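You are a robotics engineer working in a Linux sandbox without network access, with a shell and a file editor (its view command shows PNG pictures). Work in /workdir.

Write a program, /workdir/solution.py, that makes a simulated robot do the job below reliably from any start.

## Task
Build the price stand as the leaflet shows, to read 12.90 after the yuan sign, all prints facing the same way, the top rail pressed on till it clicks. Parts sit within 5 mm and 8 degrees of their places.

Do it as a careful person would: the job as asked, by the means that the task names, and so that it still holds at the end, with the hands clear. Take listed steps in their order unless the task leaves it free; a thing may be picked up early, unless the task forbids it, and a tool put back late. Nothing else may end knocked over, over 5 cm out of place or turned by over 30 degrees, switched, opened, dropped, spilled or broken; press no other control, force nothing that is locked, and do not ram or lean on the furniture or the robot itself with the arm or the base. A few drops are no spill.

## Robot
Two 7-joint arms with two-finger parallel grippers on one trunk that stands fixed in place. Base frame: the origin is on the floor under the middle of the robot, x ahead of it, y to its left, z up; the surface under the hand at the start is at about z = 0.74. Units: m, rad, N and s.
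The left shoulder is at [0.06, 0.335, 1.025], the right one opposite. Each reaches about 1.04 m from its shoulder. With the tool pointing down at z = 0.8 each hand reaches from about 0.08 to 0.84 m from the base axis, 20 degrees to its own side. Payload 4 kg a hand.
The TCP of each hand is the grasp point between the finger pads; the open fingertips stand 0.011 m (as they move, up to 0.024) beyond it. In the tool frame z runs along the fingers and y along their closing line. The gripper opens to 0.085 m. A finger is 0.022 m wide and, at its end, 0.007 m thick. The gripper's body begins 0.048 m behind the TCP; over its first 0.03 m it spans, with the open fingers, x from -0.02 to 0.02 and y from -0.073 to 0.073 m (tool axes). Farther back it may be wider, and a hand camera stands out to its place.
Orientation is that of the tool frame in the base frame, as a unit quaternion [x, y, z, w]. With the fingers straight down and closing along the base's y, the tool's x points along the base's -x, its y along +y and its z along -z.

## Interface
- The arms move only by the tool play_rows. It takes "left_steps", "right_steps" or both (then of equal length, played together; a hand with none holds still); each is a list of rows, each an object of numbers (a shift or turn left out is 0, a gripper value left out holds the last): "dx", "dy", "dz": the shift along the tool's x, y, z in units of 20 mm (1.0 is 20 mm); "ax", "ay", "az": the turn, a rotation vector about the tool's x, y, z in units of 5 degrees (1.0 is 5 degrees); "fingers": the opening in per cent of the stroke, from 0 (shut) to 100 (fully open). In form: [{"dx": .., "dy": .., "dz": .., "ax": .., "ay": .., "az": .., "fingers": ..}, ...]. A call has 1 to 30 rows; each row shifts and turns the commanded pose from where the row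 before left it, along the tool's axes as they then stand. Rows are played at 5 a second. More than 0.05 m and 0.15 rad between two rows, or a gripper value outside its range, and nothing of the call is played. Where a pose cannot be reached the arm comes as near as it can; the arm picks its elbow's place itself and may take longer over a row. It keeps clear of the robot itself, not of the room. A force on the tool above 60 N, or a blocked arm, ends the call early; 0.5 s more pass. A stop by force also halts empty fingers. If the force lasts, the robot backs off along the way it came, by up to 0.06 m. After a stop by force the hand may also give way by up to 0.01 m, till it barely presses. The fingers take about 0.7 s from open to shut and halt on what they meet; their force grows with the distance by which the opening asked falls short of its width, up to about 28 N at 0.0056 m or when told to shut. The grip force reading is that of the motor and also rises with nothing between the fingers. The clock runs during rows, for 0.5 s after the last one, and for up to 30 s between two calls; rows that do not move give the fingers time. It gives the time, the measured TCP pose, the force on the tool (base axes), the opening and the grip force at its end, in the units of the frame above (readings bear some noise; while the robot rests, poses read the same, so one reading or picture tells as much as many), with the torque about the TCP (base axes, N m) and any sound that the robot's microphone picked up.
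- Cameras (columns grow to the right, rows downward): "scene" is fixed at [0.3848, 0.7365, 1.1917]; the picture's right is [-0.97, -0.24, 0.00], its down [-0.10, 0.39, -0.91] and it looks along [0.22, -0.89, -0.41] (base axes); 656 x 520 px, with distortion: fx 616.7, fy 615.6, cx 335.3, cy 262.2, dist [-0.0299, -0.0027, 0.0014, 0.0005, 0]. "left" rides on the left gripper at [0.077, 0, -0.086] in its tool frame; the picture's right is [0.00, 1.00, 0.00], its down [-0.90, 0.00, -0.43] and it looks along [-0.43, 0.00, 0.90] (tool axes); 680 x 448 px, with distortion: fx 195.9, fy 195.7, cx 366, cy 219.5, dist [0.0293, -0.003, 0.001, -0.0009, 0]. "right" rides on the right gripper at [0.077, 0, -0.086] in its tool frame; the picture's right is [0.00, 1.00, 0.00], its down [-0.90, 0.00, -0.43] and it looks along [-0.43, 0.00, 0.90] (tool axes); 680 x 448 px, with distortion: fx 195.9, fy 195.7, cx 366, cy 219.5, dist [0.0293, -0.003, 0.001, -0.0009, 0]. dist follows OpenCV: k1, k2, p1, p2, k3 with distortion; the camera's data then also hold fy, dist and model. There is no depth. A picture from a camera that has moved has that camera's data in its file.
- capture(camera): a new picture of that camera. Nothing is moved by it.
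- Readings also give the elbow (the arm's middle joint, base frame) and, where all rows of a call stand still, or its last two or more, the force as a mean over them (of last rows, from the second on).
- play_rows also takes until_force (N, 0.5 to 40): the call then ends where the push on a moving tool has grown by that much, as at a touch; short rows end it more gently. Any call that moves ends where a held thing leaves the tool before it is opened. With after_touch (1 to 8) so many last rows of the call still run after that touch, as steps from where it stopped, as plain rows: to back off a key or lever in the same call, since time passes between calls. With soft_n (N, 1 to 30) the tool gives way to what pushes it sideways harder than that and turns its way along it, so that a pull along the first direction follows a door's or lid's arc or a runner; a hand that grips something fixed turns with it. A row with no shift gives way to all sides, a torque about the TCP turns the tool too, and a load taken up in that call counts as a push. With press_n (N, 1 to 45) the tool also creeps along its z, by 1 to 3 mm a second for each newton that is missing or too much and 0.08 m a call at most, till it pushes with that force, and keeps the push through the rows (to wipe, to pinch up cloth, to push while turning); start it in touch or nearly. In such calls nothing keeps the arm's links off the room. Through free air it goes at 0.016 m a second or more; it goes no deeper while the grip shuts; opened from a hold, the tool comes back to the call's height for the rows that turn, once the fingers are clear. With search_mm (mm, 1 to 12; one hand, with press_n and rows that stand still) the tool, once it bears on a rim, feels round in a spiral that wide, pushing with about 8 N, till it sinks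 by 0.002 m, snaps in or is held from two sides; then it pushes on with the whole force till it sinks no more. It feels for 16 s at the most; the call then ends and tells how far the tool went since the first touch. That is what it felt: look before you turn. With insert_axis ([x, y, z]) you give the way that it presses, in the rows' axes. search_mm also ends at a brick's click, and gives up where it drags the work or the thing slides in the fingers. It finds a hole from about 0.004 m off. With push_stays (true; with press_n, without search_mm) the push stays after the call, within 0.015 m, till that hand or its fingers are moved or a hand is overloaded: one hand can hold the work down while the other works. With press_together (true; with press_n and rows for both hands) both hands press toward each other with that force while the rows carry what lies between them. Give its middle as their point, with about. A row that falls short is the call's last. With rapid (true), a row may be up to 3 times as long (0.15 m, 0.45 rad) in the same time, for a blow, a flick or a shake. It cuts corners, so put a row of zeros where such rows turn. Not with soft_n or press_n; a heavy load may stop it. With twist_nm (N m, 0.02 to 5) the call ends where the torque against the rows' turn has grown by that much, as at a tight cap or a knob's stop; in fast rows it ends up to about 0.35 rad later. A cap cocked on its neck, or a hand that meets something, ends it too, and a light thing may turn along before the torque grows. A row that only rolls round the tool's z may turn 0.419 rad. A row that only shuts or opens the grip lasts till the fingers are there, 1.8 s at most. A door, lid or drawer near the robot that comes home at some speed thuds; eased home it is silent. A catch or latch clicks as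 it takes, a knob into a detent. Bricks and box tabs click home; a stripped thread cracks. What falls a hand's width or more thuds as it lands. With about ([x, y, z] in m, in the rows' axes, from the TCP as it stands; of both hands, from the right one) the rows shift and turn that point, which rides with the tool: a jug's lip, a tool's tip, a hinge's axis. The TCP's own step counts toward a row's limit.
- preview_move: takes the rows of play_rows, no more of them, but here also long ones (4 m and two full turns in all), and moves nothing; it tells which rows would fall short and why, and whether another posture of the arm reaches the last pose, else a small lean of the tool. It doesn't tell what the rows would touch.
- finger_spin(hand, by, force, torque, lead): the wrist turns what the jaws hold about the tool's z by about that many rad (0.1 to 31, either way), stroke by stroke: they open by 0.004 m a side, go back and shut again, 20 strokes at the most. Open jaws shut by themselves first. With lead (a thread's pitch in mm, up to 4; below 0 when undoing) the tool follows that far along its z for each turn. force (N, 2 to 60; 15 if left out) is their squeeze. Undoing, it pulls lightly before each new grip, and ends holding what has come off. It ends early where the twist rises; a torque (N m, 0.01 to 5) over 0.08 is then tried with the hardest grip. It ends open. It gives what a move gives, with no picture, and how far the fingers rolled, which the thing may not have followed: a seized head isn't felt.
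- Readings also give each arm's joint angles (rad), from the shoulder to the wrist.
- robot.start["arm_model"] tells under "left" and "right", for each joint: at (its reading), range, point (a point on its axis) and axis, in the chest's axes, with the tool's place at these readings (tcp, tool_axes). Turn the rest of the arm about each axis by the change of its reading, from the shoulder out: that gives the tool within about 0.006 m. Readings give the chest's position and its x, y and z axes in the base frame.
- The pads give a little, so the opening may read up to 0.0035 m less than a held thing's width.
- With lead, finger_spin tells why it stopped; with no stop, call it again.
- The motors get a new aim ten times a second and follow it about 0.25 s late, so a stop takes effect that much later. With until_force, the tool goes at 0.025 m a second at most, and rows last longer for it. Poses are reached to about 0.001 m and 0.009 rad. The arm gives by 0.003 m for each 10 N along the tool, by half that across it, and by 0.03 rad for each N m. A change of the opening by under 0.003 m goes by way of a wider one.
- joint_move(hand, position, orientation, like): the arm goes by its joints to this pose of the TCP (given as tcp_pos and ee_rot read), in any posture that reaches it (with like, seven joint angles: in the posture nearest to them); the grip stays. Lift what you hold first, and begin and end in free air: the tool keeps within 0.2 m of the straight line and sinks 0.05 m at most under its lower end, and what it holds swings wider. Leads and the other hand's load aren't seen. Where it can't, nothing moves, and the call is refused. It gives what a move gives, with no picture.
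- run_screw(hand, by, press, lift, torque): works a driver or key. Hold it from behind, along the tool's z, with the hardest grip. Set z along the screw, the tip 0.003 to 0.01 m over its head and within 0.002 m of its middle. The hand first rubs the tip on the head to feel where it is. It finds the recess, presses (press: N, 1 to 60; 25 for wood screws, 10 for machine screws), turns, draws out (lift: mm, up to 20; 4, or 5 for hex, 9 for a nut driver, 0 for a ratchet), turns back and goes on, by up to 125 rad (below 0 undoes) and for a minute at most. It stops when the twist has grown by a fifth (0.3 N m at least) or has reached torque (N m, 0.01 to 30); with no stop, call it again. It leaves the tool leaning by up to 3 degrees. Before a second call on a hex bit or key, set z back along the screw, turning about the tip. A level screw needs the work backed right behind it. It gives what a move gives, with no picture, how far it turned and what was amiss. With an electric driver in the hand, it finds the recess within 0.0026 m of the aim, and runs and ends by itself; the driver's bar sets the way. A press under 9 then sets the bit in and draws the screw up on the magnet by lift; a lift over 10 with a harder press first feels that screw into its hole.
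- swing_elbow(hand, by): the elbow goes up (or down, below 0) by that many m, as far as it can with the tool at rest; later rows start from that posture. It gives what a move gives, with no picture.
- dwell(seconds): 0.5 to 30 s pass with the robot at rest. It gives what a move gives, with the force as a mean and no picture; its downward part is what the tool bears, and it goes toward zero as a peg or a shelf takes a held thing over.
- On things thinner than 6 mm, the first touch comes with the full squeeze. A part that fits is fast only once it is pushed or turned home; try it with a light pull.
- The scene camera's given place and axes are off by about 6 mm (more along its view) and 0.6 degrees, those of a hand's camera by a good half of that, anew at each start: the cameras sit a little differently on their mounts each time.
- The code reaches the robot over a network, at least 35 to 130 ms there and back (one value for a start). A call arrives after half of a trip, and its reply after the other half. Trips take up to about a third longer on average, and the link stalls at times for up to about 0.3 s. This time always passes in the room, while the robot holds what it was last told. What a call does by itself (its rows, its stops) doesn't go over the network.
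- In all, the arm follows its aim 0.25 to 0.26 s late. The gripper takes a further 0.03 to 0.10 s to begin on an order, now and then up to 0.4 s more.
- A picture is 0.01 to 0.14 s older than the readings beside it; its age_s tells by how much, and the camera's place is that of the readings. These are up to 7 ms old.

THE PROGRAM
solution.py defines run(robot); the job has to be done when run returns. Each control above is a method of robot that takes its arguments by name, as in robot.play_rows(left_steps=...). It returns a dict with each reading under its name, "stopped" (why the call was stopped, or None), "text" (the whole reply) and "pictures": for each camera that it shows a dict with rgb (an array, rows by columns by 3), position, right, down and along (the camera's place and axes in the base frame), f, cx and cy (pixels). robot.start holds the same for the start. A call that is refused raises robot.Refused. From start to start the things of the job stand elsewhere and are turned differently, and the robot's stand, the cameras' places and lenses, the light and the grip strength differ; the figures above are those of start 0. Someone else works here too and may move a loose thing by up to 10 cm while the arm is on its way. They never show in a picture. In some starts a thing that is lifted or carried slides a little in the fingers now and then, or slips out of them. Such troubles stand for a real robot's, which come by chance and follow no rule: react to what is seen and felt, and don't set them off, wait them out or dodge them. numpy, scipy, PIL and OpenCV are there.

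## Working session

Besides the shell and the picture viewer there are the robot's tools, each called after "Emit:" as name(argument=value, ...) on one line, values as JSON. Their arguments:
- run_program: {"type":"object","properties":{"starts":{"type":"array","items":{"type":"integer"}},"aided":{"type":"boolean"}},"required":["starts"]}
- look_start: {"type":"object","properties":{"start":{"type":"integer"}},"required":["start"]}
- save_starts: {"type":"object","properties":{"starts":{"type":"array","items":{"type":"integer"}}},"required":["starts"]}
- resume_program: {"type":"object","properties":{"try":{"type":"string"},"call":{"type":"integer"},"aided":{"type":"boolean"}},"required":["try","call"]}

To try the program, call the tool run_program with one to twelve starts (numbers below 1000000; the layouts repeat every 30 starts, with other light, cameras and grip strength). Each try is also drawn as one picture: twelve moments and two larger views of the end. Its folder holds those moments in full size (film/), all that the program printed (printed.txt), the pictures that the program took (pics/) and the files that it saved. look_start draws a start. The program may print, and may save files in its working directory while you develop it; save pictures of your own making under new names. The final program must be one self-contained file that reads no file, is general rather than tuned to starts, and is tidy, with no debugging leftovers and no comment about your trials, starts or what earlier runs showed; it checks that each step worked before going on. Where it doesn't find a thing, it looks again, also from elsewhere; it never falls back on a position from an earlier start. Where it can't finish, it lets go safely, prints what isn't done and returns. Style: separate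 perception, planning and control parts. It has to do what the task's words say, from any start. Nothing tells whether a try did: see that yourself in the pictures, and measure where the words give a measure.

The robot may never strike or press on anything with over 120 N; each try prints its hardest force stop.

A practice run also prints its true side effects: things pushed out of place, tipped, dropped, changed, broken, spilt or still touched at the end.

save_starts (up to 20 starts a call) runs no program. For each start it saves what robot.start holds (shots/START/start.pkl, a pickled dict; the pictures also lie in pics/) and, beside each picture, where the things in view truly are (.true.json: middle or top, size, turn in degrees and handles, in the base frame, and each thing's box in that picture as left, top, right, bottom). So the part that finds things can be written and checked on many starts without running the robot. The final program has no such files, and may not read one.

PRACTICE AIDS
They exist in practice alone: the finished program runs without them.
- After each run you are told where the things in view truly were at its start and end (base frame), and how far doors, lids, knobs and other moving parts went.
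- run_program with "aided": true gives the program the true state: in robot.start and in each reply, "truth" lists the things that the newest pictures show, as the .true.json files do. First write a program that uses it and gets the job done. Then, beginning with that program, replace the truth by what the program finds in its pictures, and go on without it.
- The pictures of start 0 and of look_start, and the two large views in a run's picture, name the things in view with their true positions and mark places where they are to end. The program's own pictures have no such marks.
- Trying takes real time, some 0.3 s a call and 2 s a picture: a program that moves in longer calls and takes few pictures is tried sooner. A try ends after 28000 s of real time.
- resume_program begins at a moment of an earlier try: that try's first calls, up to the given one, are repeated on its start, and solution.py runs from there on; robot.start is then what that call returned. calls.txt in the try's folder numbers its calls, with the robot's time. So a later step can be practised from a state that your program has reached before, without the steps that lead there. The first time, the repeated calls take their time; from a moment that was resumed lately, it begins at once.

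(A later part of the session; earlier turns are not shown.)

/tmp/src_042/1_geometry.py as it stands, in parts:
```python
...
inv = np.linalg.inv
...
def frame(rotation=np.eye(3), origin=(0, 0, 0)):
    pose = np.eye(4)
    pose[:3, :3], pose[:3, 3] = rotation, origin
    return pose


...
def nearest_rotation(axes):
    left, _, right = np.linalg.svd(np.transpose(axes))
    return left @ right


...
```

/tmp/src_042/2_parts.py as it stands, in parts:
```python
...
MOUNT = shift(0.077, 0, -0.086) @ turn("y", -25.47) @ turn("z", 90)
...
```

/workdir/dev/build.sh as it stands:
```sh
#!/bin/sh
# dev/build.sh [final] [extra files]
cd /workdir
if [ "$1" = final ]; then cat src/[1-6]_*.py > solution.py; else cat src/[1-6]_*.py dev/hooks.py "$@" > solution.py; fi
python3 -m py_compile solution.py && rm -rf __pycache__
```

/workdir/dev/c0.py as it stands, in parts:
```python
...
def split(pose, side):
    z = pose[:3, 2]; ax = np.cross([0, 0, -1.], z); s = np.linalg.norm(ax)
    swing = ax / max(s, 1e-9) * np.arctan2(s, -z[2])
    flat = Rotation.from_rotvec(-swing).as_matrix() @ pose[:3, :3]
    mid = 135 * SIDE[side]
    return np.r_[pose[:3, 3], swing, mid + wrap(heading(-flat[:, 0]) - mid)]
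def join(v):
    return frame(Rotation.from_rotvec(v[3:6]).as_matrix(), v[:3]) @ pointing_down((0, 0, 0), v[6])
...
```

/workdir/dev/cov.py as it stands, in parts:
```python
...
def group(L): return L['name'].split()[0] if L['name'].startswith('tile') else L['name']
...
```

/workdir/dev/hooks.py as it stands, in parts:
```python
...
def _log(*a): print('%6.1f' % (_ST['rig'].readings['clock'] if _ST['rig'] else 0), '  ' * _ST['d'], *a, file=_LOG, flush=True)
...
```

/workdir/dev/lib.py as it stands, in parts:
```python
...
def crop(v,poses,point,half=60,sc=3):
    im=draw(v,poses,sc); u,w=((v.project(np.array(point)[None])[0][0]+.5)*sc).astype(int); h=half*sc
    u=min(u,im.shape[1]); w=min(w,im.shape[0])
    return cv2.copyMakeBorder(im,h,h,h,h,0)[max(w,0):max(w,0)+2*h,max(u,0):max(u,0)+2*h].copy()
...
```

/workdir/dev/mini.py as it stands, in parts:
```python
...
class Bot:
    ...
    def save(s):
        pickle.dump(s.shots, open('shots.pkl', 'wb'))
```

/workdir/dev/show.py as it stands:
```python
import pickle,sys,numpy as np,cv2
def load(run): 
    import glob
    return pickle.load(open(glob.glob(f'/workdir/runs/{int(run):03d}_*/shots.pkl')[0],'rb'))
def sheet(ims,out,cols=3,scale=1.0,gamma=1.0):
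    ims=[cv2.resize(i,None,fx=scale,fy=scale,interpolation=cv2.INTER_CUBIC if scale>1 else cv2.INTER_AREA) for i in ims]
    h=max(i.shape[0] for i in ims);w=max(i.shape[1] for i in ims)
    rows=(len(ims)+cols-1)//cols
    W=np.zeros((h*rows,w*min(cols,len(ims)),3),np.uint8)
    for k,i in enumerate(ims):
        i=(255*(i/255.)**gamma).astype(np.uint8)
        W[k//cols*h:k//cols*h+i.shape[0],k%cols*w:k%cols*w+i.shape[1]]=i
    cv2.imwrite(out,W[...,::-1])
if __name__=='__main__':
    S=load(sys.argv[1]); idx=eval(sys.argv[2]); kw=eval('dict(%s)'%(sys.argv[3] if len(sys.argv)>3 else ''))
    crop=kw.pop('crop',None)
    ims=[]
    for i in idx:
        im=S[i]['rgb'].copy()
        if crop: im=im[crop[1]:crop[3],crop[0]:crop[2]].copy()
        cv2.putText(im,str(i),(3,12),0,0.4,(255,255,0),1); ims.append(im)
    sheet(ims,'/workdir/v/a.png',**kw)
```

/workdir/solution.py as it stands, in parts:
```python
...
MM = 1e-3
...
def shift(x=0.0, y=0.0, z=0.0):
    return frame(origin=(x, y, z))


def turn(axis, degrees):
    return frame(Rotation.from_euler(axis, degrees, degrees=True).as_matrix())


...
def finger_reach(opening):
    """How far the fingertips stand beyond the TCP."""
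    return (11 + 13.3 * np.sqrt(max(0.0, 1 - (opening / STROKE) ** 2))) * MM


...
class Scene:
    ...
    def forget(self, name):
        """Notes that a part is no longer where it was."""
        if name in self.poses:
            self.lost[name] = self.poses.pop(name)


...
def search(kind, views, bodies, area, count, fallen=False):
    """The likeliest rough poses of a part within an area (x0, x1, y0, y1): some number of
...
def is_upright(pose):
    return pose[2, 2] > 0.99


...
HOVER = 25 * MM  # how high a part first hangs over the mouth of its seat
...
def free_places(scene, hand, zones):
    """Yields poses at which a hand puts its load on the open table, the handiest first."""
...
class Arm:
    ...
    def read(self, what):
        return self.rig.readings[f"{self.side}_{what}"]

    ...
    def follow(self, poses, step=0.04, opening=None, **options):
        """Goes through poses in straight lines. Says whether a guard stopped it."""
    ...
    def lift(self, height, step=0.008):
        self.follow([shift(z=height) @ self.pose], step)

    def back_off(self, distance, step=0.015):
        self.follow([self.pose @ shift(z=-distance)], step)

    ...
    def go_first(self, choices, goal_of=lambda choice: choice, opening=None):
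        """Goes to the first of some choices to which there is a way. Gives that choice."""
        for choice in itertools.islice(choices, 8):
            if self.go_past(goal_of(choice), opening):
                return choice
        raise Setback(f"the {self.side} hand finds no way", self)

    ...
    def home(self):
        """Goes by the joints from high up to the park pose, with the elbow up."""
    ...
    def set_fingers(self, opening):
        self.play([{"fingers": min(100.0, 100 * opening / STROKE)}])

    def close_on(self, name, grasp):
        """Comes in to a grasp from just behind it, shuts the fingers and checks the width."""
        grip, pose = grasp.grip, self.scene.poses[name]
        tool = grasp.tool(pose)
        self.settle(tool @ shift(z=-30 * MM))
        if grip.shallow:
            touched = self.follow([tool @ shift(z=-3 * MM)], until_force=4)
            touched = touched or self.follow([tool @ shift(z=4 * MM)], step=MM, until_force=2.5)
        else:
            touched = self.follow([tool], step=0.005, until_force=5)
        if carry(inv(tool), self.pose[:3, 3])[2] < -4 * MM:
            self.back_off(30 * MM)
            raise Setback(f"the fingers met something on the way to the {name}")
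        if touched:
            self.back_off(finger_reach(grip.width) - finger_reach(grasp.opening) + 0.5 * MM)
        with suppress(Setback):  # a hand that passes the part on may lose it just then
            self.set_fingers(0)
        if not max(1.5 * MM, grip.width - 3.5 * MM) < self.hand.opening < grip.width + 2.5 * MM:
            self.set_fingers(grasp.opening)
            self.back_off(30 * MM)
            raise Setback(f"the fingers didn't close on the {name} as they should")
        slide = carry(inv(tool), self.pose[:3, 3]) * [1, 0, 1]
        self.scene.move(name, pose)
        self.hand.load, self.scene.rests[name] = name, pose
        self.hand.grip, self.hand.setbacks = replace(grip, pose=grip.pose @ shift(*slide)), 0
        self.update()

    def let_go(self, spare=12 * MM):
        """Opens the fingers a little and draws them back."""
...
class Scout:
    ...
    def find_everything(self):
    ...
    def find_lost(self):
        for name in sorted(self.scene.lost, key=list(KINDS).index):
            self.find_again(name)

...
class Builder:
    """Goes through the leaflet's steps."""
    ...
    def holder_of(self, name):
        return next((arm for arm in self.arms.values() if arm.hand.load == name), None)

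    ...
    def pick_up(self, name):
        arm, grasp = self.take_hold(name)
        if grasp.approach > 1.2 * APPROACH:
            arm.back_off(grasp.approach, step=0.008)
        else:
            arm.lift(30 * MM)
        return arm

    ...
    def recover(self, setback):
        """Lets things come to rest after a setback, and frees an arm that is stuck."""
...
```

```bash
cd /workdir && for f in runs/02[89]*/log.txt runs/03[0-7]*/log.txt; do awk -v f="${f:5:12}" '/close_on .* grasp\(.* w(36|62|120|4[0-9]|5[2-9]|6[0-9]) /{c=7; print "## " f, substr($0,1,120); next} c>0{c--; if ($0 ~ /until_force|SETBACK|\{\}/) print "   ", substr($0,1,190); if ($0 ~ /\{\}|SETBACK/) c=0}' $f; done | sed 's/  */ /g' | head -110
```

```text
## 029_start440 163.5 close_on left name plate grasp(left w36 o56 (-24.9 24.1 18.0|-90.0 0.0 -160.0))
 164.8 . play_ left {'until_force': 8} [500.9 260.6 797.1] 0.0559 [-0.2, 0.2, -0.8] []
 168.5 . play_ left {'until_force': 4} [506.2 269.2 771.6] 0.0559 [-0.3, -0.6, -0.5] []
 170.7 . play_ left {'until_force': 2.5} [507.1 272.3 768.5] 0.0559 [0.2, 0.3, 1.6] []
 173.3 . play_ left {} [506.5 271.1 770.7] 0.036 [-0.2, -0.2, 0.0] []
## 029_start440 222.2 close_on right name plate grasp(right w36 o56 (-58.9 -24.1 18.0|90.0 0.0 160.0))
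 223.4 . play_ right {'until_force': 8} [478. 152.3 796.8] 0.0556 [0.5, 0.3, 0.9] []
 229.4 . play_ right {'until_force': 4} [485.7 146. 770.7] 0.0555 [-0.4, -1.2, -0.1] []
 232.0 . play_ right {'until_force': 2.5} [487.2 144.4 764.3] 0.0557 [-0.3, -0.5, 1.0] []
 234.5 . play_ right {} [485.5 146.6 770. ] 0.0 [0.5, 0.4, 0.6] ['stopped in row 1 (right hand): the held thing left the tool; the commanded pose is now the measured one']
## 029_start440 290.4 close_on right name plate grasp(right w36 o56 (-65.8 -23.4 18.0|90.0 0.0 140.0))
 291.6 . play_ right {'until_force': 8} [476. 169. 789.1] 0.0564 [0.3, -1.1, 0.2] []
 297.5 . play_ right {'until_force': 4} [486.3 153.8 768.9] 0.056 [0.7, 0.4, 0.0] []
 299.9 . play_ right {'until_force': 2.5} [490.9 153.7 764.3] 0.056 [-0.7, -0.6, 0.1] []
 302.3 . play_ right {} [490.5 154.3 767.4] 0.0001 [-0.1, 1.2, 0.3] []
## 029_start440 346.2 close_on left name plate grasp(left w36 o43 (0.0 -21.7 18.0|-90.0 0.0 0.0))
 347.4 . play_ left {'until_force': 8} [533.7 98.4 794.1] 0.0431 [-0.4, 0.2, 0.3] []
 352.3 . play_ left {'until_force': 4} [533.5 99.1 767.7] 0.0433 [0.2, 0.4, 0.0] []
 354.4 . play_ left {'until_force': 2.5} [532.3 96.6 763. ] 0.0433 [-0.6, 0.8, 0.9] []
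 356.4 . play_ left {} [532.8 98. 764.1] 0.0359 [1.5, 1.1, 2.4] []
## 029_start440 402.8 close_on left name plate grasp(left w36 o56 (-34.0 -21.7 18.0|90.0 0.0 180.0))
 404.2 . play_ left {'until_force': 8} [448.3 411. 793. ] 0.0559 [-1.2, -0.2, 0.3] []
 410.0 . play_ left {'until_force': 4} [448.4 412.6 768.4] 0.0559 [0.4, -0.1, -0.3] []
 412.4 . play_ left {'until_force': 2.5} [447.8 411.7 761.2] 0.0564 [-0.1, 0.5, 1.6] []
 415.0 . play_ left {} [447.8 411.6 764.5] 0.0357 [-0.2, -0.9, 2.6] []
## 029_start440 452.8 close_on left name plate grasp(left w36 o56 (24.9 24.1 18.0|90.0 0.0 -20.0))
 454.1 . play_ left {'until_force': 8} [330.2 181.6 794.2] 0.0562 [-0.1, 0.2, 0.7] []
 455.9 . play_ left {'until_force': 4} [330. 192.6 769. ] 0.0562 [0.1, -0.3, 0.5] []
 457.9 . play_ left {'until_force': 2.5} [331. 190.1 763.5] 0.0562 [0.0, 0.9, -0.4] []
 460.5 . play_ left {} [330.2 188.7 766.5] 0.0362 [1.1, -0.9, -1.2] []
## 030_start421 195.0 close_on left name plate grasp(left w36 o56 (-24.9 24.1 18.0|-90.0 0.0 -160.0))
 196.1 . play_ left {'until_force': 8} [445.3 249.7 793.4] 0.057 [0.1, 0.2, -0.3] []
 198.9 . play_ left {'until_force': 4} [445.9 260.9 766.8] 0.057 [0.4, 0.5, 0.0] []
 200.9 . play_ left {'until_force': 2.5} [444.7 262.4 764.3] 0.057 [0.8, 0.5, 0.7] []
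 202.8 . play_ left {} [445.4 261.4 767.2] 0.0359 [0.6, 0.7, 3.4] []
## 030_start421 337.1 close_on right name plate grasp(right w36 o56 (34.0 21.7 18.0|90.0 0.0 0.0))
 338.2 . play_ right {'until_force': 8} [ 439.7 -138.1 792.9] 0.0568 [0.5, -0.3, 0.9] []
 343.8 . play_ right {'until_force': 4} [ 443.3 -138.1 765.1] 0.0563 [-0.5, 0.5, -0.1] []
 345.7 . play_ right {'until_force': 2.5} [ 440.8 -137. 760.8] 0.0567 [-0.2, -0.2, -0.7] []
 347.4 . play_ right {} [ 441.6 -138. 763.7] 0.036 [-1.0, -1.3, 6.3] []
## 030_start428 295.1 close_on right name plate grasp(right w36 o56 (-24.9 24.1 18.0|-90.0 0.0 -160.0))
 296.2 . play_ right {'until_force': 8} [351.9 -39.2 794.9] 0.0559 [0.6, 0.1, -0.6] []
 298.8 . play_ right {'until_force': 4} [355.5 -47.6 770.1] 0.0559 [0.4, 0.3, -0.2] []
 301.1 . play_ right {'until_force': 2.5} [354.3 -49.6 764.2] 0.0559 [-0.5, -0.1, 0.2] []
 303.0 . play_ right {} [353.9 -49.2 767.1] 0.0359 [-1.1, -0.1, 3.6] []
## 030_start433 169.4 close_on left name plate grasp(left w36 o56 (34.0 21.7 18.0|90.0 0.0 0.0))
 170.5 . play_ left {'until_force': 8} [460. 106.9 813.8] 0.0564 [-0.5, 0.8, -0.5] []
 172.2 . play_ left {'until_force': 4} [457.5 103.7 786.9] 0.0564 [-0.7, -0.1, -0.8] []
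 174.2 . play_ left {'until_force': 2.5} [458.3 102.4 780.9] 0.0567 [-0.6, -1.0, -0.1] []
 175.9 . play_ left {} [459.1 102.1 783.3] 0.0364 [0.3, 0.9, 5.3] []
## 034_start475 157.6 close_on left name plate grasp(left w36 o43 (-51.0 21.7 18.0|90.0 0.0 0.0))
 158.8 . play_ left {'until_force': 8} [491.5 250.1 794. ] 0.0426 [-0.2, 0.4, -0.5] []
 161.6 . play_ left {'until_force': 4} [492.5 248.6 767.4] 0.0426 [0.5, 1.0, 0.1] []
 163.6 . play_ left {'until_force': 2.5} [492.1 247.9 763.9] 0.0426 [0.4, -0.1, 0.6] []
 165.7 . play_ left {} [492.3 247.9 765.1] 0.0359 [0.0, -0.7, 0.4] []
## 034_start475 224.3 close_on left name plate grasp(left w36 o56 (-34.0 21.7 18.0|-90.0 0.0 -180.0))
 225.5 . play_ left {'until_force': 8} [428. 155.5 794.2] 0.0561 [0.3, 0.4, -0.5] []
 227.2 . play_ left {'until_force': 4} [428.6 155.8 767.2] 0.0561 [0.3, -0.5, 0.3] []
 229.5 . play_ left {'until_force': 2.5} [429.2 155.5 761.4] 0.0561 [0.1, 0.2, 0.3] []
 232.0 . play_ left {} [429.2 155.8 764.7] 0.0357 [1.5, -0.6, 2.0] []
## 034_start475 563.1 close_on right tile 9 grasp(right w36 o56 (0.0 21.2 31.0|90.0 90.0 0.0))
 564.4 . play_ right {'until_force': 8} [ 455.2 -133.2 793.8] 0.056 [0.9, -0.4, 0.3] []
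 570.2 . play_ right {'until_force': 4} [ 456.2 -133.7 765.4] 0.056 [0.1, -0.3, 0.1] []
 572.5 . play_ right {'until_force': 2.5} [ 454.6 -132.7 761.8] 0.056 [0.1, 0.7, -0.3] []
 575.0 . play_ right {} [ 453.9 -132.6 765.2] 0.0359 [-0.6, 0.0, 1.6] []
## 035_start480 304.2 close_on right tile yuan grasp(right w36 o56 (0.0 -21.2 31.0|-90.0 90.0 0.0))
 305.5 . play_ right {'until_force': 8} [ 476.8 -272.6 794.8] 0.0561 [-0.9, 0.4, -0.6] []
 307.2 . play_ right {'until_force': 4} [ 477.5 -273.4 766.5] 0.0561 [0.7, 0.5, 0.5] []
 309.2 . play_ right {'until_force': 2.5} [ 477.1 -272.9 761. ] 0.0561 [0.4, 0.0, 0.5] []
 311.8 . play_ right {} [ 477.8 -273.3 764.7] 0.0357 [-0.2, -1.2, 3.2] []
## 035_start482 382.6 close_on right tile 1 grasp(right w36 o56 (0.0 21.2 9.0|90.0 -90.0 0.0))
 383.9 . play_ right {'until_force': 8} [718.8 -70.3 795.6] 0.0565 [-0.8, -0.6, -0.4] []
 387.8 . play_ right {'until_force': 4} [721.3 -71.3 768.1] 0.0565 [0.1, 0.1, -0.6] []
 389.8 . play_ right {'until_force': 2.5} [719.7 -71.1 763.5] 0.0565 [0.0, 0.8, 0.3] []
 392.0 . play_ right {} [720.8 -69.4 770.1] 0.0002 [-0.1, 0.7, 4.9] []
## 035_start482 424.4 close_on right tile 1 grasp(right w36 o56 (0.0 23.6 23.1|0.0 -70.0 90.0))
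 425.6 . play_ right {'until_force': 8} [738.9 -80.2 793.8] 0.0557 [-0.3, -1.3, 0.0] []
 428.6 . play_ right {'until_force': 4} [744.4 -73.3 770. ] 0.0557 [1.1, 0.9, -0.2] []
 430.9 . play_ right {'until_force': 2.5} [744.8 -71.9 765.8] 0.0557 [0.3, 0.7, -0.1] []
 433.0 . play_ right {} [743.9 -73.4 768.1] 0.0361 [-0.5, -0.3, 1.6] []
## 035_start486 118.2 close_on left name plate grasp(left w36 o56 (-34.0 -21.7 18.0|90.0 0.0 180.0))
 119.3 . play_ left {'until_force': 8} [537.7 135.4 794.3] 0.0557 [0.2, 0.4, 0.1] []
 121.8 . play_ left {'until_force': 4} [538.1 134.6 765.8] 0.0557 [-0.5, 0.3, 0.2] []
 123.7 . play_ left {'until_force': 2.5} [538.2 134.6 762.5] 0.0557 [-0.4, 0.1, 0.3] []
 126.1 . play_ left {} [538.2 134.2 765.5] 0.036 [0.2, 0.0, 0.6] []
## 035_start486 156.3 close_on left name plate grasp(left w36 o56 (-34.0 -21.7 18.0|90.0 0.0 180.0))
 157.4 . play_ left {'until_force': 8} [515.6 129.2 793.2] 0.0561 [-0.7, 0.1, 0.2] []
 161.9 . play_ left {'until_force': 4} [515.4 128.2 766.9] 0.0561 [0.1, 0.3, 0.1] []
 163.7 . play_ left {'until_force': 2.5} [517.5 128.9 762.4] 0.0561 [-0.5, -0.4, 0.4] []
 165.8 . play_ left {} [519. 130.8 770.1] 0.0001 [-0.5, 0.4, 0.6] ['stopped in row 1 (left hand): the held thing left the tool; the commanded pose is now the measured one']
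## 035_start486 208.4 close_on left name plate grasp(left w36 o56 (-34.0 -21.7 18.0|90.0 0.0 180.0))
 209.5 . play_ left {'until_force': 8} [519.7 144.9 793.3] 0.0564 [-0.6, -0.1, 0.1] []
 211.1 . play_ left {'until_force': 4} [519.5 145.7 766.1] 0.0564 [-0.3, 0.1, -0.4] []
 213.3 . play_ left {'until_force': 2.5} [519.4 145.4 762.2] 0.0564 [-1.0, 0.1, 0.8] []
 215.7 . play_ left {} [519.7 145.6 765.7] 0.0359 [0.6, -0.3, 2.8] []
## 035_start486 254.0 close_on left name plate grasp(left w36 o56 (-34.0 -21.7 18.0|90.0 0.0 180.0))
 255.1 . play_ left {'until_force': 8} [492.8 132.4 793.9] 0.056 [-0.4, -0.1, -0.2] []
 259.6 . play_ left {'until_force': 4} [492.5 133.1 767.1] 0.056 [-0.5, 0.1, 0.0] []
 261.6 . play_ left {'until_force': 2.5} [493.8 133. 762.2] 0.056 [0.0, -0.7, 1.5] []
 264.0 . play_ left {} [493.6 133. 765.6] 0.0358 [-0.2, -0.4, 2.7] []
## 037_start499 346.8 close_on right tile 2 grasp(right w36 o56 (0.0 -21.2 31.0|-90.0 -90.0 0.0))
 348.0 . play_ right {'until_force': 8} [ 537.8 -114.8 793.8] 0.0562 [-0.2, -0.6, 0.2] []
 353.7 . play_ right {'until_force': 4} [ 540.2 -115.7 766.8] 0.0562 [-0.2, -0.1, 1.2] []
 355.8 . play_ right {'until_force': 2.5} [ 540. -115.5 762.5] 0.0562 [0.3, 0.0, 0.6] []
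 357.8 . play_ right {} [ 539.1 -115.4 765.6] 0.0359 [0.5, -0.3, 1.7] []
## 037_start499 503.7 close_on right tile 0 grasp(right w36 o56 (0.0 21.2 31.0|90.0 90.0 0.0))
 504.9 . play_ right {'until_force': 8} [ 588.1 -178.1 801.2] 0.0565 [0.8, -0.1, -0.4] []
 510.6 . play_ right {'until_force': 4} [ 588.7 -178.5 775.1] 0.0565 [0.1, 0.4, 0.7] []
 512.8 . play_ right {'until_force': 2.5} [ 587.8 -179.9 768.1] 0.0565 [0.6, -0.2, 0.7] []
 513.8 . play_ right {} [ 588.1 -173.4 769.8] 0.0362 [-1.4, 6.9, 1.6] []
```

```bash
cd /workdir && cat > dev/flat.py <<'E'

# ---------------- development only: repeated pick-ups of flat parts ----------------
_M = [0.5 * MM]
def _flat(self):
    for arm in self.arms.values(): arm.home()
    self.scout.find_everything()
    for name in ('tile 2', 'name plate'):
        for k in range(14):
            try:
                self.scout.find_lost()
                flat = not is_upright(self.scene.poses[name])
                _M[0] = (0.5 * MM, -1.0 * MM)[k % 2]
                _log('TRY', name, 'flat' if flat else 'up', _M[0])
                arm = self.holder_of(name) or self.pick_up(name)
                if flat:
                    _log('RESULT ok', name, _M[0])
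                    arm.follow([shift(z=-27 * MM) @ arm.pose], step=0.005, until_force=3); arm.let_go()
                else:
                    tool = arm.go_first(free_places(self.scene, arm.hand, []), lambda tool: shift(z=2 * HOVER) @ tool)
                    arm.follow([shift(z=12 * MM) @ tool @ turn('x', 14)], step=0.01)
                    arm.hand.load = None; self.scene.forget(name); arm.set_fingers(0.04); arm.lift(0.05)
            except Setback as e:
                _log('RESULT fail', name, _M[0], e); self.misses[name].clear(); self.recover(e)
Builder.build = _flat
E
sh dev/build.sh dev/flat.py && python3 - <<'E'
s=open('/workdir/solution.py').read()
a='self.back_off(finger_reach(grip.width) - finger_reach(grasp.opening) + 0.5 * MM)'
assert a in s
s=s.replace(a,'self.back_off(max(0, finger_reach(grip.width) - finger_reach(grasp.opening) + (_M[0] if grip.shallow else 0.5 * MM)))')
open('/workdir/solution.py','w').write(s)
E
```

```text
(no output)
```

Emit:
run_program(starts=[524,482,486])

```text
start 524: the program ran to its end; ended at 687 s after 456 calls; force stops 0; side effects: none; picture: runs/044_start524/film.png
truly, at the start (base frame, m): price stand foot middle [0.549, -0.03, 0.766], turned -138.0 degrees; square pole middle [0.605, 0.12, 0.788], turned -90.0 degrees; figure cassette middle [0.79, 0.21, 0.796], turned -90.0 degrees; yuan sign tile middle [0.6, -0.31, 0.777], turned -90.0 degrees; figure one tile middle [0.75, -0.19, 0.777], turned -90.0 degrees; figure two tile middle [0.675, -0.25, 0.777], turned -90.0 degrees; figure nine tile middle [0.6, -0.19, 0.777], turned -90.0 degrees; figure nought tile middle [0.675, -0.19, 0.777], turned -90.0 degrees; sale star middle [0.751, -0.295, 0.784], turned -90.0 degrees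; name plate middle [0.605, 0.24, 0.764], turned -90.0 degrees; top rail middle [0.717, -0.032, 0.752], turned -71.0 degrees; figure five tile middle [0.6, -0.25, 0.777], turned -90.0 degrees; figure seven tile middle [0.675, -0.31, 0.777], turned -90.0 degrees
truly, at the end (base frame, m): price stand foot middle [0.549, -0.03, 0.766], turned -138.0 degrees; square pole middle [0.605, 0.12, 0.788], turned -90.0 degrees; figure cassette middle [0.79, 0.21, 0.796], turned -90.0 degrees; yuan sign tile middle [0.6, -0.31, 0.777], turned -90.0 degrees; figure one tile middle [0.75, -0.19, 0.777], turned -90.0 degrees; figure two tile middle [0.412, -0.203, 0.742], turned -88.0 degrees; figure nine tile middle [0.6, -0.19, 0.777], turned -90.0 degrees; figure nought tile middle [0.675, -0.19, 0.777], turned -90.0 degrees; sale star middle [0.751, -0.295, 0.784], turned -90.0 degrees; name plate middle [0.507, 0.234, 0.742], turned -90.0 degrees; top rail middle [0.717, -0.032, 0.752], turned -71.0 degrees; figure five tile middle [0.6, -0.25, 0.777], turned -90.0 degrees; figure seven tile middle [0.675, -0.31, 0.777], turned -90.0 degrees; cup price ticket middle [0.695, 0.41, 0.767], turned -180.0 degrees; shelf divider middle [0.715, 0.455, 0.791], turned 0.0 degrees
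The price stand is built.

start 482: the program ran to its end; ended at 681 s after 447 calls; force stops 0; side effects: none; picture: runs/044_start482/film.png
truly, at the start (base frame, m): price stand foot middle [0.494, -0.031, 0.766], turned 86.0 degrees; square pole middle [0.605, 0.17, 0.788], turned -90.0 degrees; figure cassette middle [0.79, 0.26, 0.796], turned -90.0 degrees; yuan sign tile middle [0.6, -0.26, 0.777], turned -90.0 degrees; figure one tile middle [0.75, -0.14, 0.777], turned -90.0 degrees; figure two tile middle [0.675, -0.2, 0.777], turned -90.0 degrees; figure nine tile middle [0.6, -0.14, 0.777], turned -90.0 degrees; figure nought tile middle [0.675, -0.14, 0.777], turned -90.0 degrees; sale star middle [0.751, -0.245, 0.784], turned -90.0 degrees; name plate middle [0.605, 0.29, 0.764], turned -90.0 degrees; top rail middle [0.581, 0.099, 0.752], turned -175.0 degrees; figure five tile middle [0.6, -0.2, 0.777], turned -90.0 degrees; figure seven tile middle [0.675, -0.26, 0.777], turned -90.0 degrees; cup price ticket middle [0.695, 0.46, 0.767], turned -180.0 degrees
truly, at the end (base frame, m): price stand foot middle [0.494, -0.031, 0.766], turned 86.0 degrees; square pole middle [0.605, 0.17, 0.788], turned -90.0 degrees; figure cassette middle [0.79, 0.26, 0.796], turned -90.0 degrees; yuan sign tile middle [0.6, -0.26, 0.777], turned -90.0 degrees; figure one tile middle [0.75, -0.14, 0.777], turned -90.0 degrees; figure two tile middle [0.516, -0.238, 0.742], turned -88.0 degrees; figure nine tile middle [0.6, -0.14, 0.777], turned -90.0 degrees; figure nought tile middle [0.675, -0.14, 0.777], turned -90.0 degrees; sale star middle [0.751, -0.245, 0.784], turned -90.0 degrees; name plate middle [0.501, 0.24, 0.742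], turned -91.0 degrees; top rail middle [0.581, 0.099, 0.752], turned -175.0 degrees; figure five tile middle [0.6, -0.2, 0.777], turned -90.0 degrees; figure seven tile middle [0.675, -0.26, 0.777], turned -90.0 degrees; cup price ticket middle [0.695, 0.46, 0.767], turned -180.0 degrees; green paper cup middle [0.605, 0.627, 0.765], turned -105.0 degrees; shelf divider middle [0.715, 0.505, 0.791], turned 0.0 degrees
The price stand is built.

start 486: the program ran to its end; ended at 651 s after 460 calls; force stops 0; side effects: none; picture: runs/044_start486/film.png
truly, at the start (base frame, m): price stand foot middle [0.499, -0.036, 0.766], turned 75.0 degrees; square pole middle [0.605, 0.12, 0.788], turned -90.0 degrees; figure cassette middle [0.79, 0.21, 0.796], turned -90.0 degrees; yuan sign tile middle [0.6, -0.31, 0.777], turned -90.0 degrees; figure one tile middle [0.75, -0.19, 0.777], turned -90.0 degrees; figure two tile middle [0.675, -0.25, 0.777], turned -90.0 degrees; figure nine tile middle [0.6, -0.19, 0.777], turned -90.0 degrees; figure nought tile middle [0.675, -0.19, 0.777], turned -90.0 degrees; sale star middle [0.751, -0.295, 0.784], turned -90.0 degrees; name plate middle [0.605, 0.24, 0.764], turned -90.0 degrees; top rail middle [0.507, 0.303, 0.752], turned -83.0 degrees; figure five tile middle [0.6, -0.25, 0.777], turned -90.0 degrees; figure seven tile middle [0.675, -0.31, 0.777], turned -90.0 degrees; cup price ticket middle [0.695, 0.41, 0.767], turned -180.0 degrees; shelf divider middle [0.715, 0.455, 0.791], turned 0.0 degrees
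truly, at the end (base frame, m): price stand foot middle [0.499, -0.036, 0.766], turned 75.0 degrees; square pole middle [0.605, 0.12, 0.788], turned -90.0 degrees; figure cassette middle [0.79, 0.21, 0.796], turned -90.0 degrees; yuan sign tile middle [0.6, -0.31, 0.777], turned -90.0 degrees; figure one tile middle [0.75, -0.19, 0.777], turned -90.0 degrees; figure two tile middle [0.522, -0.234, 0.742], turned -84.0 degrees; figure nine tile middle [0.6, -0.19, 0.777], turned -90.0 degrees; figure nought tile middle [0.675, -0.19, 0.777], turned -90.0 degrees; sale star middle [0.751, -0.295, 0.784], turned -90.0 degrees; name plate middle [0.417, 0.222, 0.742], turned -89.0 degrees; top rail middle [0.507, 0.303, 0.752], turned -83.0 degrees; figure five tile middle [0.6, -0.25, 0.777], turned -90.0 degrees; figure seven tile middle [0.675, -0.31, 0.777], turned -90.0 degrees; green paper cup middle [0.605, 0.577, 0.765], turned -105.0 degrees; cup price ticket middle [0.695, 0.41, 0.767], turned -180.0 degrees; shelf divider middle [0.715, 0.455, 0.791], turned 0.0 degrees
The price stand is built.
```

```bash
cd /workdir; cp /tmp/solution_042.py solution.py; md5sum solution.py; for f in runs/044_start*/log.txt; do echo "## $f"; grep RESULT $f | cut -c9- | sed 's/  */ /g' | sort | uniq -c; done; python3 - <<'E'
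import re,glob
for f in sorted(glob.glob('/workdir/runs/044_start*/log.txt')):
    L=open(f).read().split('\n'); m=None; out={}
    for i,l in enumerate(L):
        if 'TRY' in l: m=l.split()[-1]
        if "'until_force': 2.5" in l:
            z=lambda s: float(re.search(r'\[([^\]]+)\]',s).group(1).split()[2])
            n=next(x for x in L[i+1:] if '{}' in x)
            w=re.search(r'\] ([\d.]+) \[([^\]]+)\]',n)
            out.setdefault(m,[]).append('%.1f>%.1f w%.0f F%s'%(z(l),z(n),float(w.group(1))*1000,w.group(2).split(',')[2].strip()))
    for k,v in out.items(): print(f[-16:-8],k,' | '.join(v))
E
```

```text
28ef02dcb8f5060edb85675df041b9b0  solution.py
## runs/044_start482/log.txt
      1 RESULT fail name plate -0.001 the name plate left the fingers
      1 RESULT fail name plate 0.0005 the fingers didn't close on the name plate as they should
      6 RESULT ok name plate -0.001
      5 RESULT ok name plate 0.0005
      7 RESULT ok tile 2 -0.001
      6 RESULT ok tile 2 0.0005
## runs/044_start486/log.txt
      1 RESULT fail name plate -0.001 the fingers didn't close on the name plate as they should
      1 RESULT fail tile 2 -0.001 the fingers didn't close on the tile 2 as they should
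      1 RESULT fail tile 2 -0.001 the tile 2 left the fingers
      6 RESULT ok name plate -0.001
      6 RESULT ok name plate 0.0005
      5 RESULT ok tile 2 -0.001
      6 RESULT ok tile 2 0.0005
## runs/044_start524/log.txt
      1 RESULT fail name plate -0.001 the name plate left the fingers
      1 RESULT fail name plate 0.0005 the name plate left the fingers
      6 RESULT ok name plate -0.001
      5 RESULT ok name plate 0.0005
      7 RESULT ok tile 2 -0.001
      6 RESULT ok tile 2 0.0005
start482 -0.001 762.1>765.0 w36 F3.7 | 762.4>765.4 w36 F3.2 | 762.9>765.2 w36 F5.8 | 762.2>765.0 w36 F3.7 | 762.5>765.3 w36 F6.0 | 761.7>764.9 w36 F7.9 | 762.7>764.8 w36 F3.4 | 761.5>764.7 w36 F4.0 | 761.9>764.8 w36 F4.8 | 762.1>766.7 w35 F6.2 | 761.4>764.7 w36 F5.4 | 762.0>764.9 w36 F2.9 | 761.8>764.8 w36 F4.0 | 761.6>764.9 w36 F4.4
start482 0.0005 762.1>765.1 w36 F4.4 | 762.3>765.3 w36 F2.6 | 763.1>765.2 w36 F2.5 | 761.7>765.2 w36 F2.9 | 762.1>765.2 w36 F2.1 | 761.9>764.8 w36 F1.8 | 761.5>764.8 w36 F7.5 | 761.8>765.0 w36 F3.2 | 761.6>765.0 w36 F2.3 | 761.7>765.0 w36 F3.2 | 762.1>769.2 w0 F9.1 | 761.4>765.0 w36 F2.7
start486 -0.001 763.5>769.3 w0 F9.1 | 762.3>765.0 w36 F4.4 | 762.1>765.1 w36 F3.9 | 762.4>764.9 w36 F5.7 | 761.8>764.9 w36 F3.9 | 761.9>764.6 w36 F4.4 | 761.7>764.7 w36 F5.8 | 764.3>767.3 w36 F4.4 | 764.7>767.5 w36 F4.1 | 765.0>767.6 w36 F4.8 | 762.6>765.6 w36 F5.1 | 763.3>769.6 w0 F14.6 | 764.2>767.6 w36 F4.8 | 764.7>767.6 w36 F4.8
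start486 0.0005 761.9>765.0 w36 F8.5 | 762.3>765.0 w36 F4.4 | 762.3>764.9 w36 F4.9 | 762.4>764.9 w36 F4.8 | 762.0>764.7 w36 F6.2 | 761.7>764.8 w36 F0.0 | 761.8>765.2 w36 F2.8 | 761.7>765.3 w36 F3.3 | 762.0>765.4 w36 F2.2 | 762.4>765.7 w36 F2.3 | 764.4>767.7 w36 F2.3 | 764.4>767.7 w36 F2.7
start524 -0.001 764.9>767.0 w36 F4.3 | 764.5>767.0 w36 F4.4 | 764.5>766.8 w36 F4.5 | 764.8>767.1 w36 F4.7 | 765.8>767.1 w36 F4.8 | 763.8>766.9 w36 F5.2 | 765.7>766.9 w36 F3.4 | 762.1>765.1 w36 F6.6 | 761.8>765.2 w36 F4.5 | 762.0>765.1 w36 F3.9 | 762.3>765.0 w36 F3.2 | 762.5>766.4 w35 F5.8 | 761.7>764.9 w36 F4.2 | 762.0>765.1 w36 F3.0
start524 0.0005 765.0>767.0 w36 F4.0 | 764.2>767.2 w36 F6.7 | 764.3>766.9 w36 F6.2 | 764.4>767.1 w36 F6.4 | 764.9>767.1 w36 F6.6 | 765.8>767.1 w36 F5.6 | 762.1>765.3 w36 F1.9 | 761.8>765.5 w36 F1.4 | 762.2>765.1 w36 F2.9 | 762.4>767.2 w34 F4.3 | 762.0>765.3 w36 F0.3 | 761.7>765.2 w36 F2.8
```

```bash
cd /workdir && python3 - <<'E'
exec(open('/workdir/dev/lib.py').read())
import json
d='/workdir/runs/042_start524'
L=[l.split() for l in open(d+'/calls.txt')]
pics=[f for f in sorted(glob.glob(d+'/pics/*.png')) if '/000_' not in f]
caps=[l for l in L if l[3]=='capture']
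for f,c in zip(pics,caps):
    if c[1] in ('390.3','435.4','482.4','564.3','608.2'):
        j=json.load(open(f[:-4]+'.json'))
        T=frame(nearest_rotation([j[a] for a in ('right','down','along')]),j['position'])@inv(MOUNT)
        print(c[1],f[-13:],(T[:3,3]*1000).round(),'z',T[:3,2].round(2),'y',T[:3,1].round(2))
from PIL import Image
fs=[f for f,c in zip(pics,caps) if c[1] in ('390.3','435.4','482.4','564.3','608.2')]
W=Image.new('RGB',(5*400,400))
for i,f in enumerate(fs): W.paste(Image.open(f).crop((266,130,466,330)).resize((400,400),Image.LANCZOS),(400*i,0))
W.save('/workdir/v/a.png')
E
grep -h "close_on .*w36" runs/044_start*/log.txt | sed 's/.*grasp(//' | cut -d' ' -f2- | sort | uniq -c | sort -rn | head; grep -B6 "SETBACK the fingers didn" runs/044_start*/log.txt | cut -c10-200 | sed 's/  */ /g'
```

```text
390.3 264_right.png [626. -93. 806.] z [-0.08 -0.05 -1.  ] y [-0.91 -0.41  0.09]
435.4 295_right.png [ 611. -101.  804.] z [-0.08 -0.05 -1.  ] y [ 0.91  0.41 -0.09]
482.4 326_right.png [ 590. -136.  804.] z [-0.05  0.36 -0.93] y [0.91 0.39 0.11]
564.3 376_right.png [677. -72. 805.] z [-0.1  -0.07 -0.99] y [-0.81 -0.57  0.12]
608.2 406_right.png [657. -83. 803.] z [-0.01 -0.03 -1.  ] y [ 0.8   0.6  -0.03]
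     32 w36 o56 (0.0 -21.7 18.0|90.0 0.0 180.0))
     26 w36 o56 (0.0 -21.2 31.0|-90.0 -90.0 0.0))
     13 w36 o56 (0.0 -23.6 38.9|180.0 -70.0 90.0))
      7 w36 o56 (7.9 -24.1 18.0|-90.0 0.0 20.0))
start482/log.txt- 580.0 confirm name plate [52] sup 0.89 moved (0.2 1.0 0.2|-0.2 0.1 -0.1) 
start482/log.txt- 580.0 close_on left name plate grasp(left w36 o56 (0.0 -21.7 18.0|90.0 0.0 180.0))
start482/log.txt- 581.3 . play_ left {'until_force': 8} [513.6 238.9 792.4] 0.0561 [0.5, 0.0, -0.4] []
start482/log.txt- 583.0 . play_ left {'until_force': 4} [513.5 239. 766.6] 0.0561 [-0.6, -0.1, 0.5] []
start482/log.txt- 585.2 . play_ left {'until_force': 2.5} [512.3 238.5 762.1] 0.0561 [0.1, 0.5, -0.1] []
start482/log.txt- 587.9 . play_ left {} [513.9 237.2 769.2] 0.0003 [1.0, -0.3, 9.1] []
start482/log.txt: 590.8 SETBACK the fingers didn't close on the name plate as they should

start486/log.txt- 104.3 confirm tile 2 [17] sup 0.72 moved (-0.8 0.8 -0.8|0.1 -0.2 -0.0) 
start486/log.txt- 104.3 close_on right tile 2 grasp(right w36 o56 (0.0 -21.2 31.0|-90.0 -90.0 0.0))
start486/log.txt- 105.4 . play_ right {'until_force': 8} [ 525.6 -241.6 795.4] 0.0559 [-0.2, 1.0, -0.3] []
start486/log.txt- 107.1 . play_ right {'until_force': 4} [ 527.5 -239. 766.4] 0.0559 [0.5, -0.2, 0.1] []
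start486/log.txt- 109.5 . play_ right {'until_force': 2.5} [ 524.8 -239.1 763.5] 0.0559 [0.1, 1.1, 0.9] []
start486/log.txt- 111.9 . play_ right {} [ 527. -239. 769.3] 0.0 [0.0, -0.5, 9.1] []
start486/log.txt: 114.8 SETBACK the fingers didn't close on the tile 2 as they should

start486/log.txt- 548.9 confirm name plate [57] sup 0.89 moved (0.4 1.6 -0.1|-0.3 0.2 0.0) 
start486/log.txt- 548.9 close_on left name plate grasp(left w36 o56 (0.0 -21.7 18.0|90.0 0.0 180.0))
start486/log.txt- 550.0 . play_ left {'until_force': 8} [432.5 221.6 792.6] 0.0557 [-1.1, 0.4, -1.0] []
start486/log.txt- 553.5 . play_ left {'until_force': 4} [430.5 222.2 765.8] 0.0557 [0.7, -0.4, -0.9] []
start486/log.txt- 555.4 . play_ left {'until_force': 2.5} [432.7 220.4 763.3] 0.0557 [-0.8, -0.2, 0.3] []
start486/log.txt- 557.8 . play_ left {} [434.8 220.5 769.6] 0.0 [2.0, 0.5, 14.6] []
start486/log.txt: 560.5 SETBACK the fingers didn't close on the name plate as they should
```

View /workdir/v/a.png

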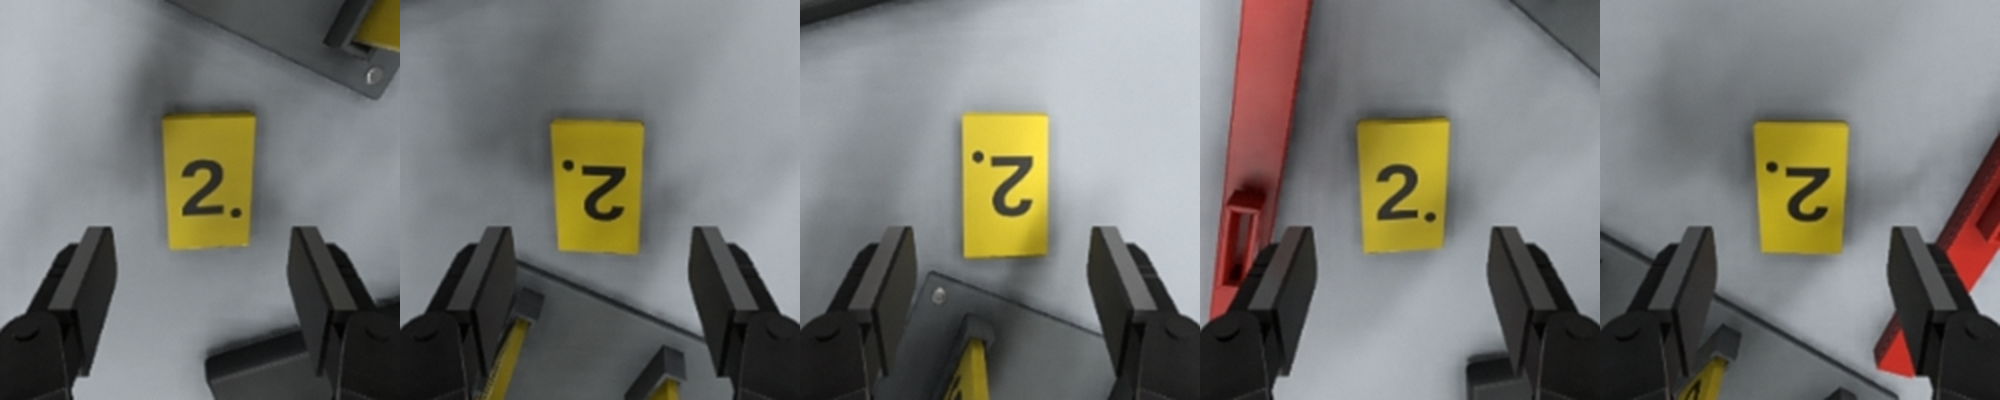

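```bash
cd /workdir && grep -n "resting_slack\|def stood\|def is_upright\|def lain\|def settled\|def rested" src/*.py; sed -n 10,168p src/6_job.py
```

```text
src/3_perception.py:599:        return ranked_fits(scene, views, name, guesses, resting_slack(name, EYE))
src/3_perception.py:637:            turned, share = best_fit(scene, views, name, [pose @ flip], resting_slack(name, pose))
src/3_perception.py:651:    again, share = best_fit(scene, views, name, [rest], resting_slack(name, rest))
src/3_perception.py:656:def is_upright(pose):
src/3_perception.py:665:def resting_slack(name, pose):
src/3_perception.py:697:        kind, loose = KINDS[name], resting_slack(name, EYE)
src/3_perception.py:745:def stood(name, pose):
src/3_perception.py:762:    guesses = {n: (stood(n, pose), resting_slack(n, EYE)) for n, pose in scene.poses.items()}
src/6_job.py:138:            loose = resting_slack(name, EYE) if name == "foot" else SEATED
src/6_job.py:216:            loose = 0.3 * resting_slack(name, scene.poses[name])
class Scout:
    """Takes the cameras to where they are needed, and keeps the scene true to what they see."""

    def __init__(self, rig):
        self.rig, self.scene, self.arms = rig, rig.scene, rig.arms
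        self.posts = dict.fromkeys(SIDE, (EYE, None))  # from where a hand last watched which seat

    def survey(self, second_round):
        """Views of the whole table by both hands, as far as they can get to their poses."""
        views = []
        for side, arm in self.arms.items():
            arm.other.park()
            for pose in survey_poses(side, second_round):
                with suppress(Setback):
                    if not arm.hand.load and arm.go(pose, STROKE):
                        views += self.rig.look(arm)
        return views

    def look_round(self, target, distance, count, but=()):
        """Views of a point from several sides, by the nearer hand as far as it can."""
        free = [arm for arm in self.arms.values() if not arm.hand.load]
        free.sort(key=lambda arm: norm(arm.pose[:3, 3] - target) - 2 * SIDE[arm.side] * target[1])
        views = []
        for arm in [arm for arm in free for _ in range(count)]:
            merit = fresh_angle(views, target)
            with suppress(Setback):
                poses = viewpoints(self.scene, arm.hand, target, distance, merit, but)
                arm.go_first(poses, opening=0)
                views += self.rig.look(arm)
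            if len(views) == count:
                break
        return views

    def find_everything(self):
        scene, views = self.scene, self.survey(False)
        for attempt in range(3):
            missing = take_stock(scene, views)
            for arm in self.arms.values():
                arm.update()
            if not missing:
                return
            views += self.survey(True) if attempt == 0 else []
            for name in [name for name in missing if name in scene.poses][:3]:
                views += self.look_round(scene.middle(name), 0.2, 2, but=[name])
        raise Setback(f"not found: {', '.join(missing)}")

    def find_again(self, name):
        """Looks for a part that fell or was moved: near its last place, then everywhere."""
        scene, kind, last = self.scene, KINDS[name], self.scene.lost[name]
        for arm in self.arms.values():
            if arm.hand.load:
                arm.park()
        near = np.r_[carry(last, kind.body.middle)[:2], TABLE + 0.03]
        area = np.repeat(near[:2], 2) + [-0.3, 0.3, -0.3, 0.3]
        usual = [last] + ([scene.seat(name)] if is_in_turn(scene, name) else [])
        usual += [scene.fixtures[f"holder of {name}"][1]] if name in HOLDERS else []
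        views, tried = [], []
        for attempt in range(3):
            views += self.survey(attempt == 2) if attempt else self.look_round(near, 0.27, 3)
            found = locate(scene, views, name, usual, TABLE_AREA if attempt else area)
            for pose, share in found[:2]:
                middle = carry(pose, kind.body.middle)
                if share > FAINT and all(norm(middle - other) > 0.01 for other in tried):
                    tried.append(middle)
                    if self.study(name, pose):
                        return
        raise Setback(f"the {name} isn't to be seen")

    def find_lost(self):
        for name in sorted(self.scene.lost, key=list(KINDS).index):
            self.find_again(name)

    def study(self, name, rough):
        """Looks closely at where a part seems to be. Says whether it is there."""
        scene, kind = self.scene, KINDS[name]
        before = (scene.lost | scene.poses)[name]
        scene.move(name, rough)
        middle = scene.middle(name)
        views = self.look_round(middle, 0.14 + 0.7 * kind.body.radius, 3, but=[name])
        scene.forget(name)
        area = np.repeat(middle[:2], 2) + [-0.08, 0.08, -0.08, 0.08]
        for pose, _ in locate(scene, views, name, [rough], area)[:1]:
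            if (same := unmoved(scene, views, name, pose)) is not None:
                pose, lead, plausible = same, np.inf, True
            else:
                pose, lead = right_way_round(scene, views, name, pose, before, kind.trust)
                plausible = not is_one_sided(scene, views, name, pose)
            if plausible and support(scene, views, name, pose) > 0.5:
                scene.move(name, pose)
                scene.leads[name] = lead
                return True
        scene.move(name, before)
        scene.forget(name)
        return False

    def confirm(self, views, name, loose, anew=False):
        """Refits a part at rest; if it has moved, it counts as lost."""
        scene, before = self.scene, self.scene.poses[name]
        guess = slid(scene, views, name, before) if anew else before
        pose, share = best_fit(scene, views, name, [guess], loose)
        distance, angle = gap(pose, before)
        if share < SURE and name in scene.seated[1:] and not is_gone(scene, views, name, before):
            return
        least = FAINT if KINDS[name].look == "light" else SURE
        if share < least or distance > 5 * MM or angle > 6:
            scene.forget(name)
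            raise Setback(f"the {name} isn't where it was")
        scene.move(name, pose)

    def check_seat(self, views, name):
        """Finds where a part has come to rest that was left in its seat."""
        scene = self.scene
        seat = scene.nearest_seat(name, scene.poses[name])
        guesses = [scene.poses[name], *leanings(name, seat)]
        pose, share = best_fit(scene, views, name, guesses, SEATED)
        if share < SURE and not is_gone(scene, views, name, pose):
            views = self.look_round(scene.middle(name), 0.2, 2, but=[name])
            pose, share = best_fit(scene, views, name, guesses, SEATED)
        if share < SURE:
            scene.forget(name)
            raise Setback(f"the {name} isn't to be seen in its seat")
        scene.move(name, pose)

    def inspect(self):
        """Looks round the finished stand. Gives the parts that are seen not to be in place."""
        scene, amiss = self.scene, []
        views = self.look_round(scene.middle("cassette"), 0.25, 3, but=KINDS)
        for name in STEPS:
            loose = resting_slack(name, EYE) if name == "foot" else SEATED
            guesses = leanings(name, scene.poses[name])
            scene.move(name, best_fit(scene, views, name, guesses, loose)[0])
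            gone = is_gone(scene, views, name, scene.poses[name])
            if gone or (name in SEATS and scene.seating(name) == "out"):
                amiss.append(name)
        return amiss

    def watch_seat(self, arm, name):
        """Puts a hand where its camera sees a part's seat while the other works on it."""
        scene, (post, watched) = self.scene, self.posts[arm.side]
        in_view = name == watched or share_in_picture(arm.pose, seat_span(scene, name)) == 1
        if not in_view or gap(arm.pose, scene.poses["foot"] @ post)[0] > 0.015:
            arm.go_first(watch_posts(scene, arm.hand, name), opening=0)
            self.posts[arm.side] = inv(scene.poses["foot"]) @ arm.pose, name

    def show(self, arm):
        """Shows the held part's hidden face to the other camera, to see which way up it is."""
        scene, hand, name = self.scene, arm.hand, arm.hand.load
        arm.go_first(showings(scene, hand))
        middle, facing = scene.middle(name), 8 * arm.pose[:3, 2]
        poses = viewpoints(scene, arm.other.hand, middle, 0.19, lambda ways: ways @ facing, [name])
        arm.other.go_first(poses, opening=0)
        views = self.rig.look(arm, arm.other)
        measure_load(scene, views, hand)
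        pose, trust = scene.poses[name], KINDS[name].trust + scene.leads[name]
        pose, scene.leads[name] = right_way_round(scene, views, name, pose, pose, trust)
        hand.grip = replace(hand.grip, pose=inv(pose) @ arm.pose)
        arm.update()
        arm.other.park()
```

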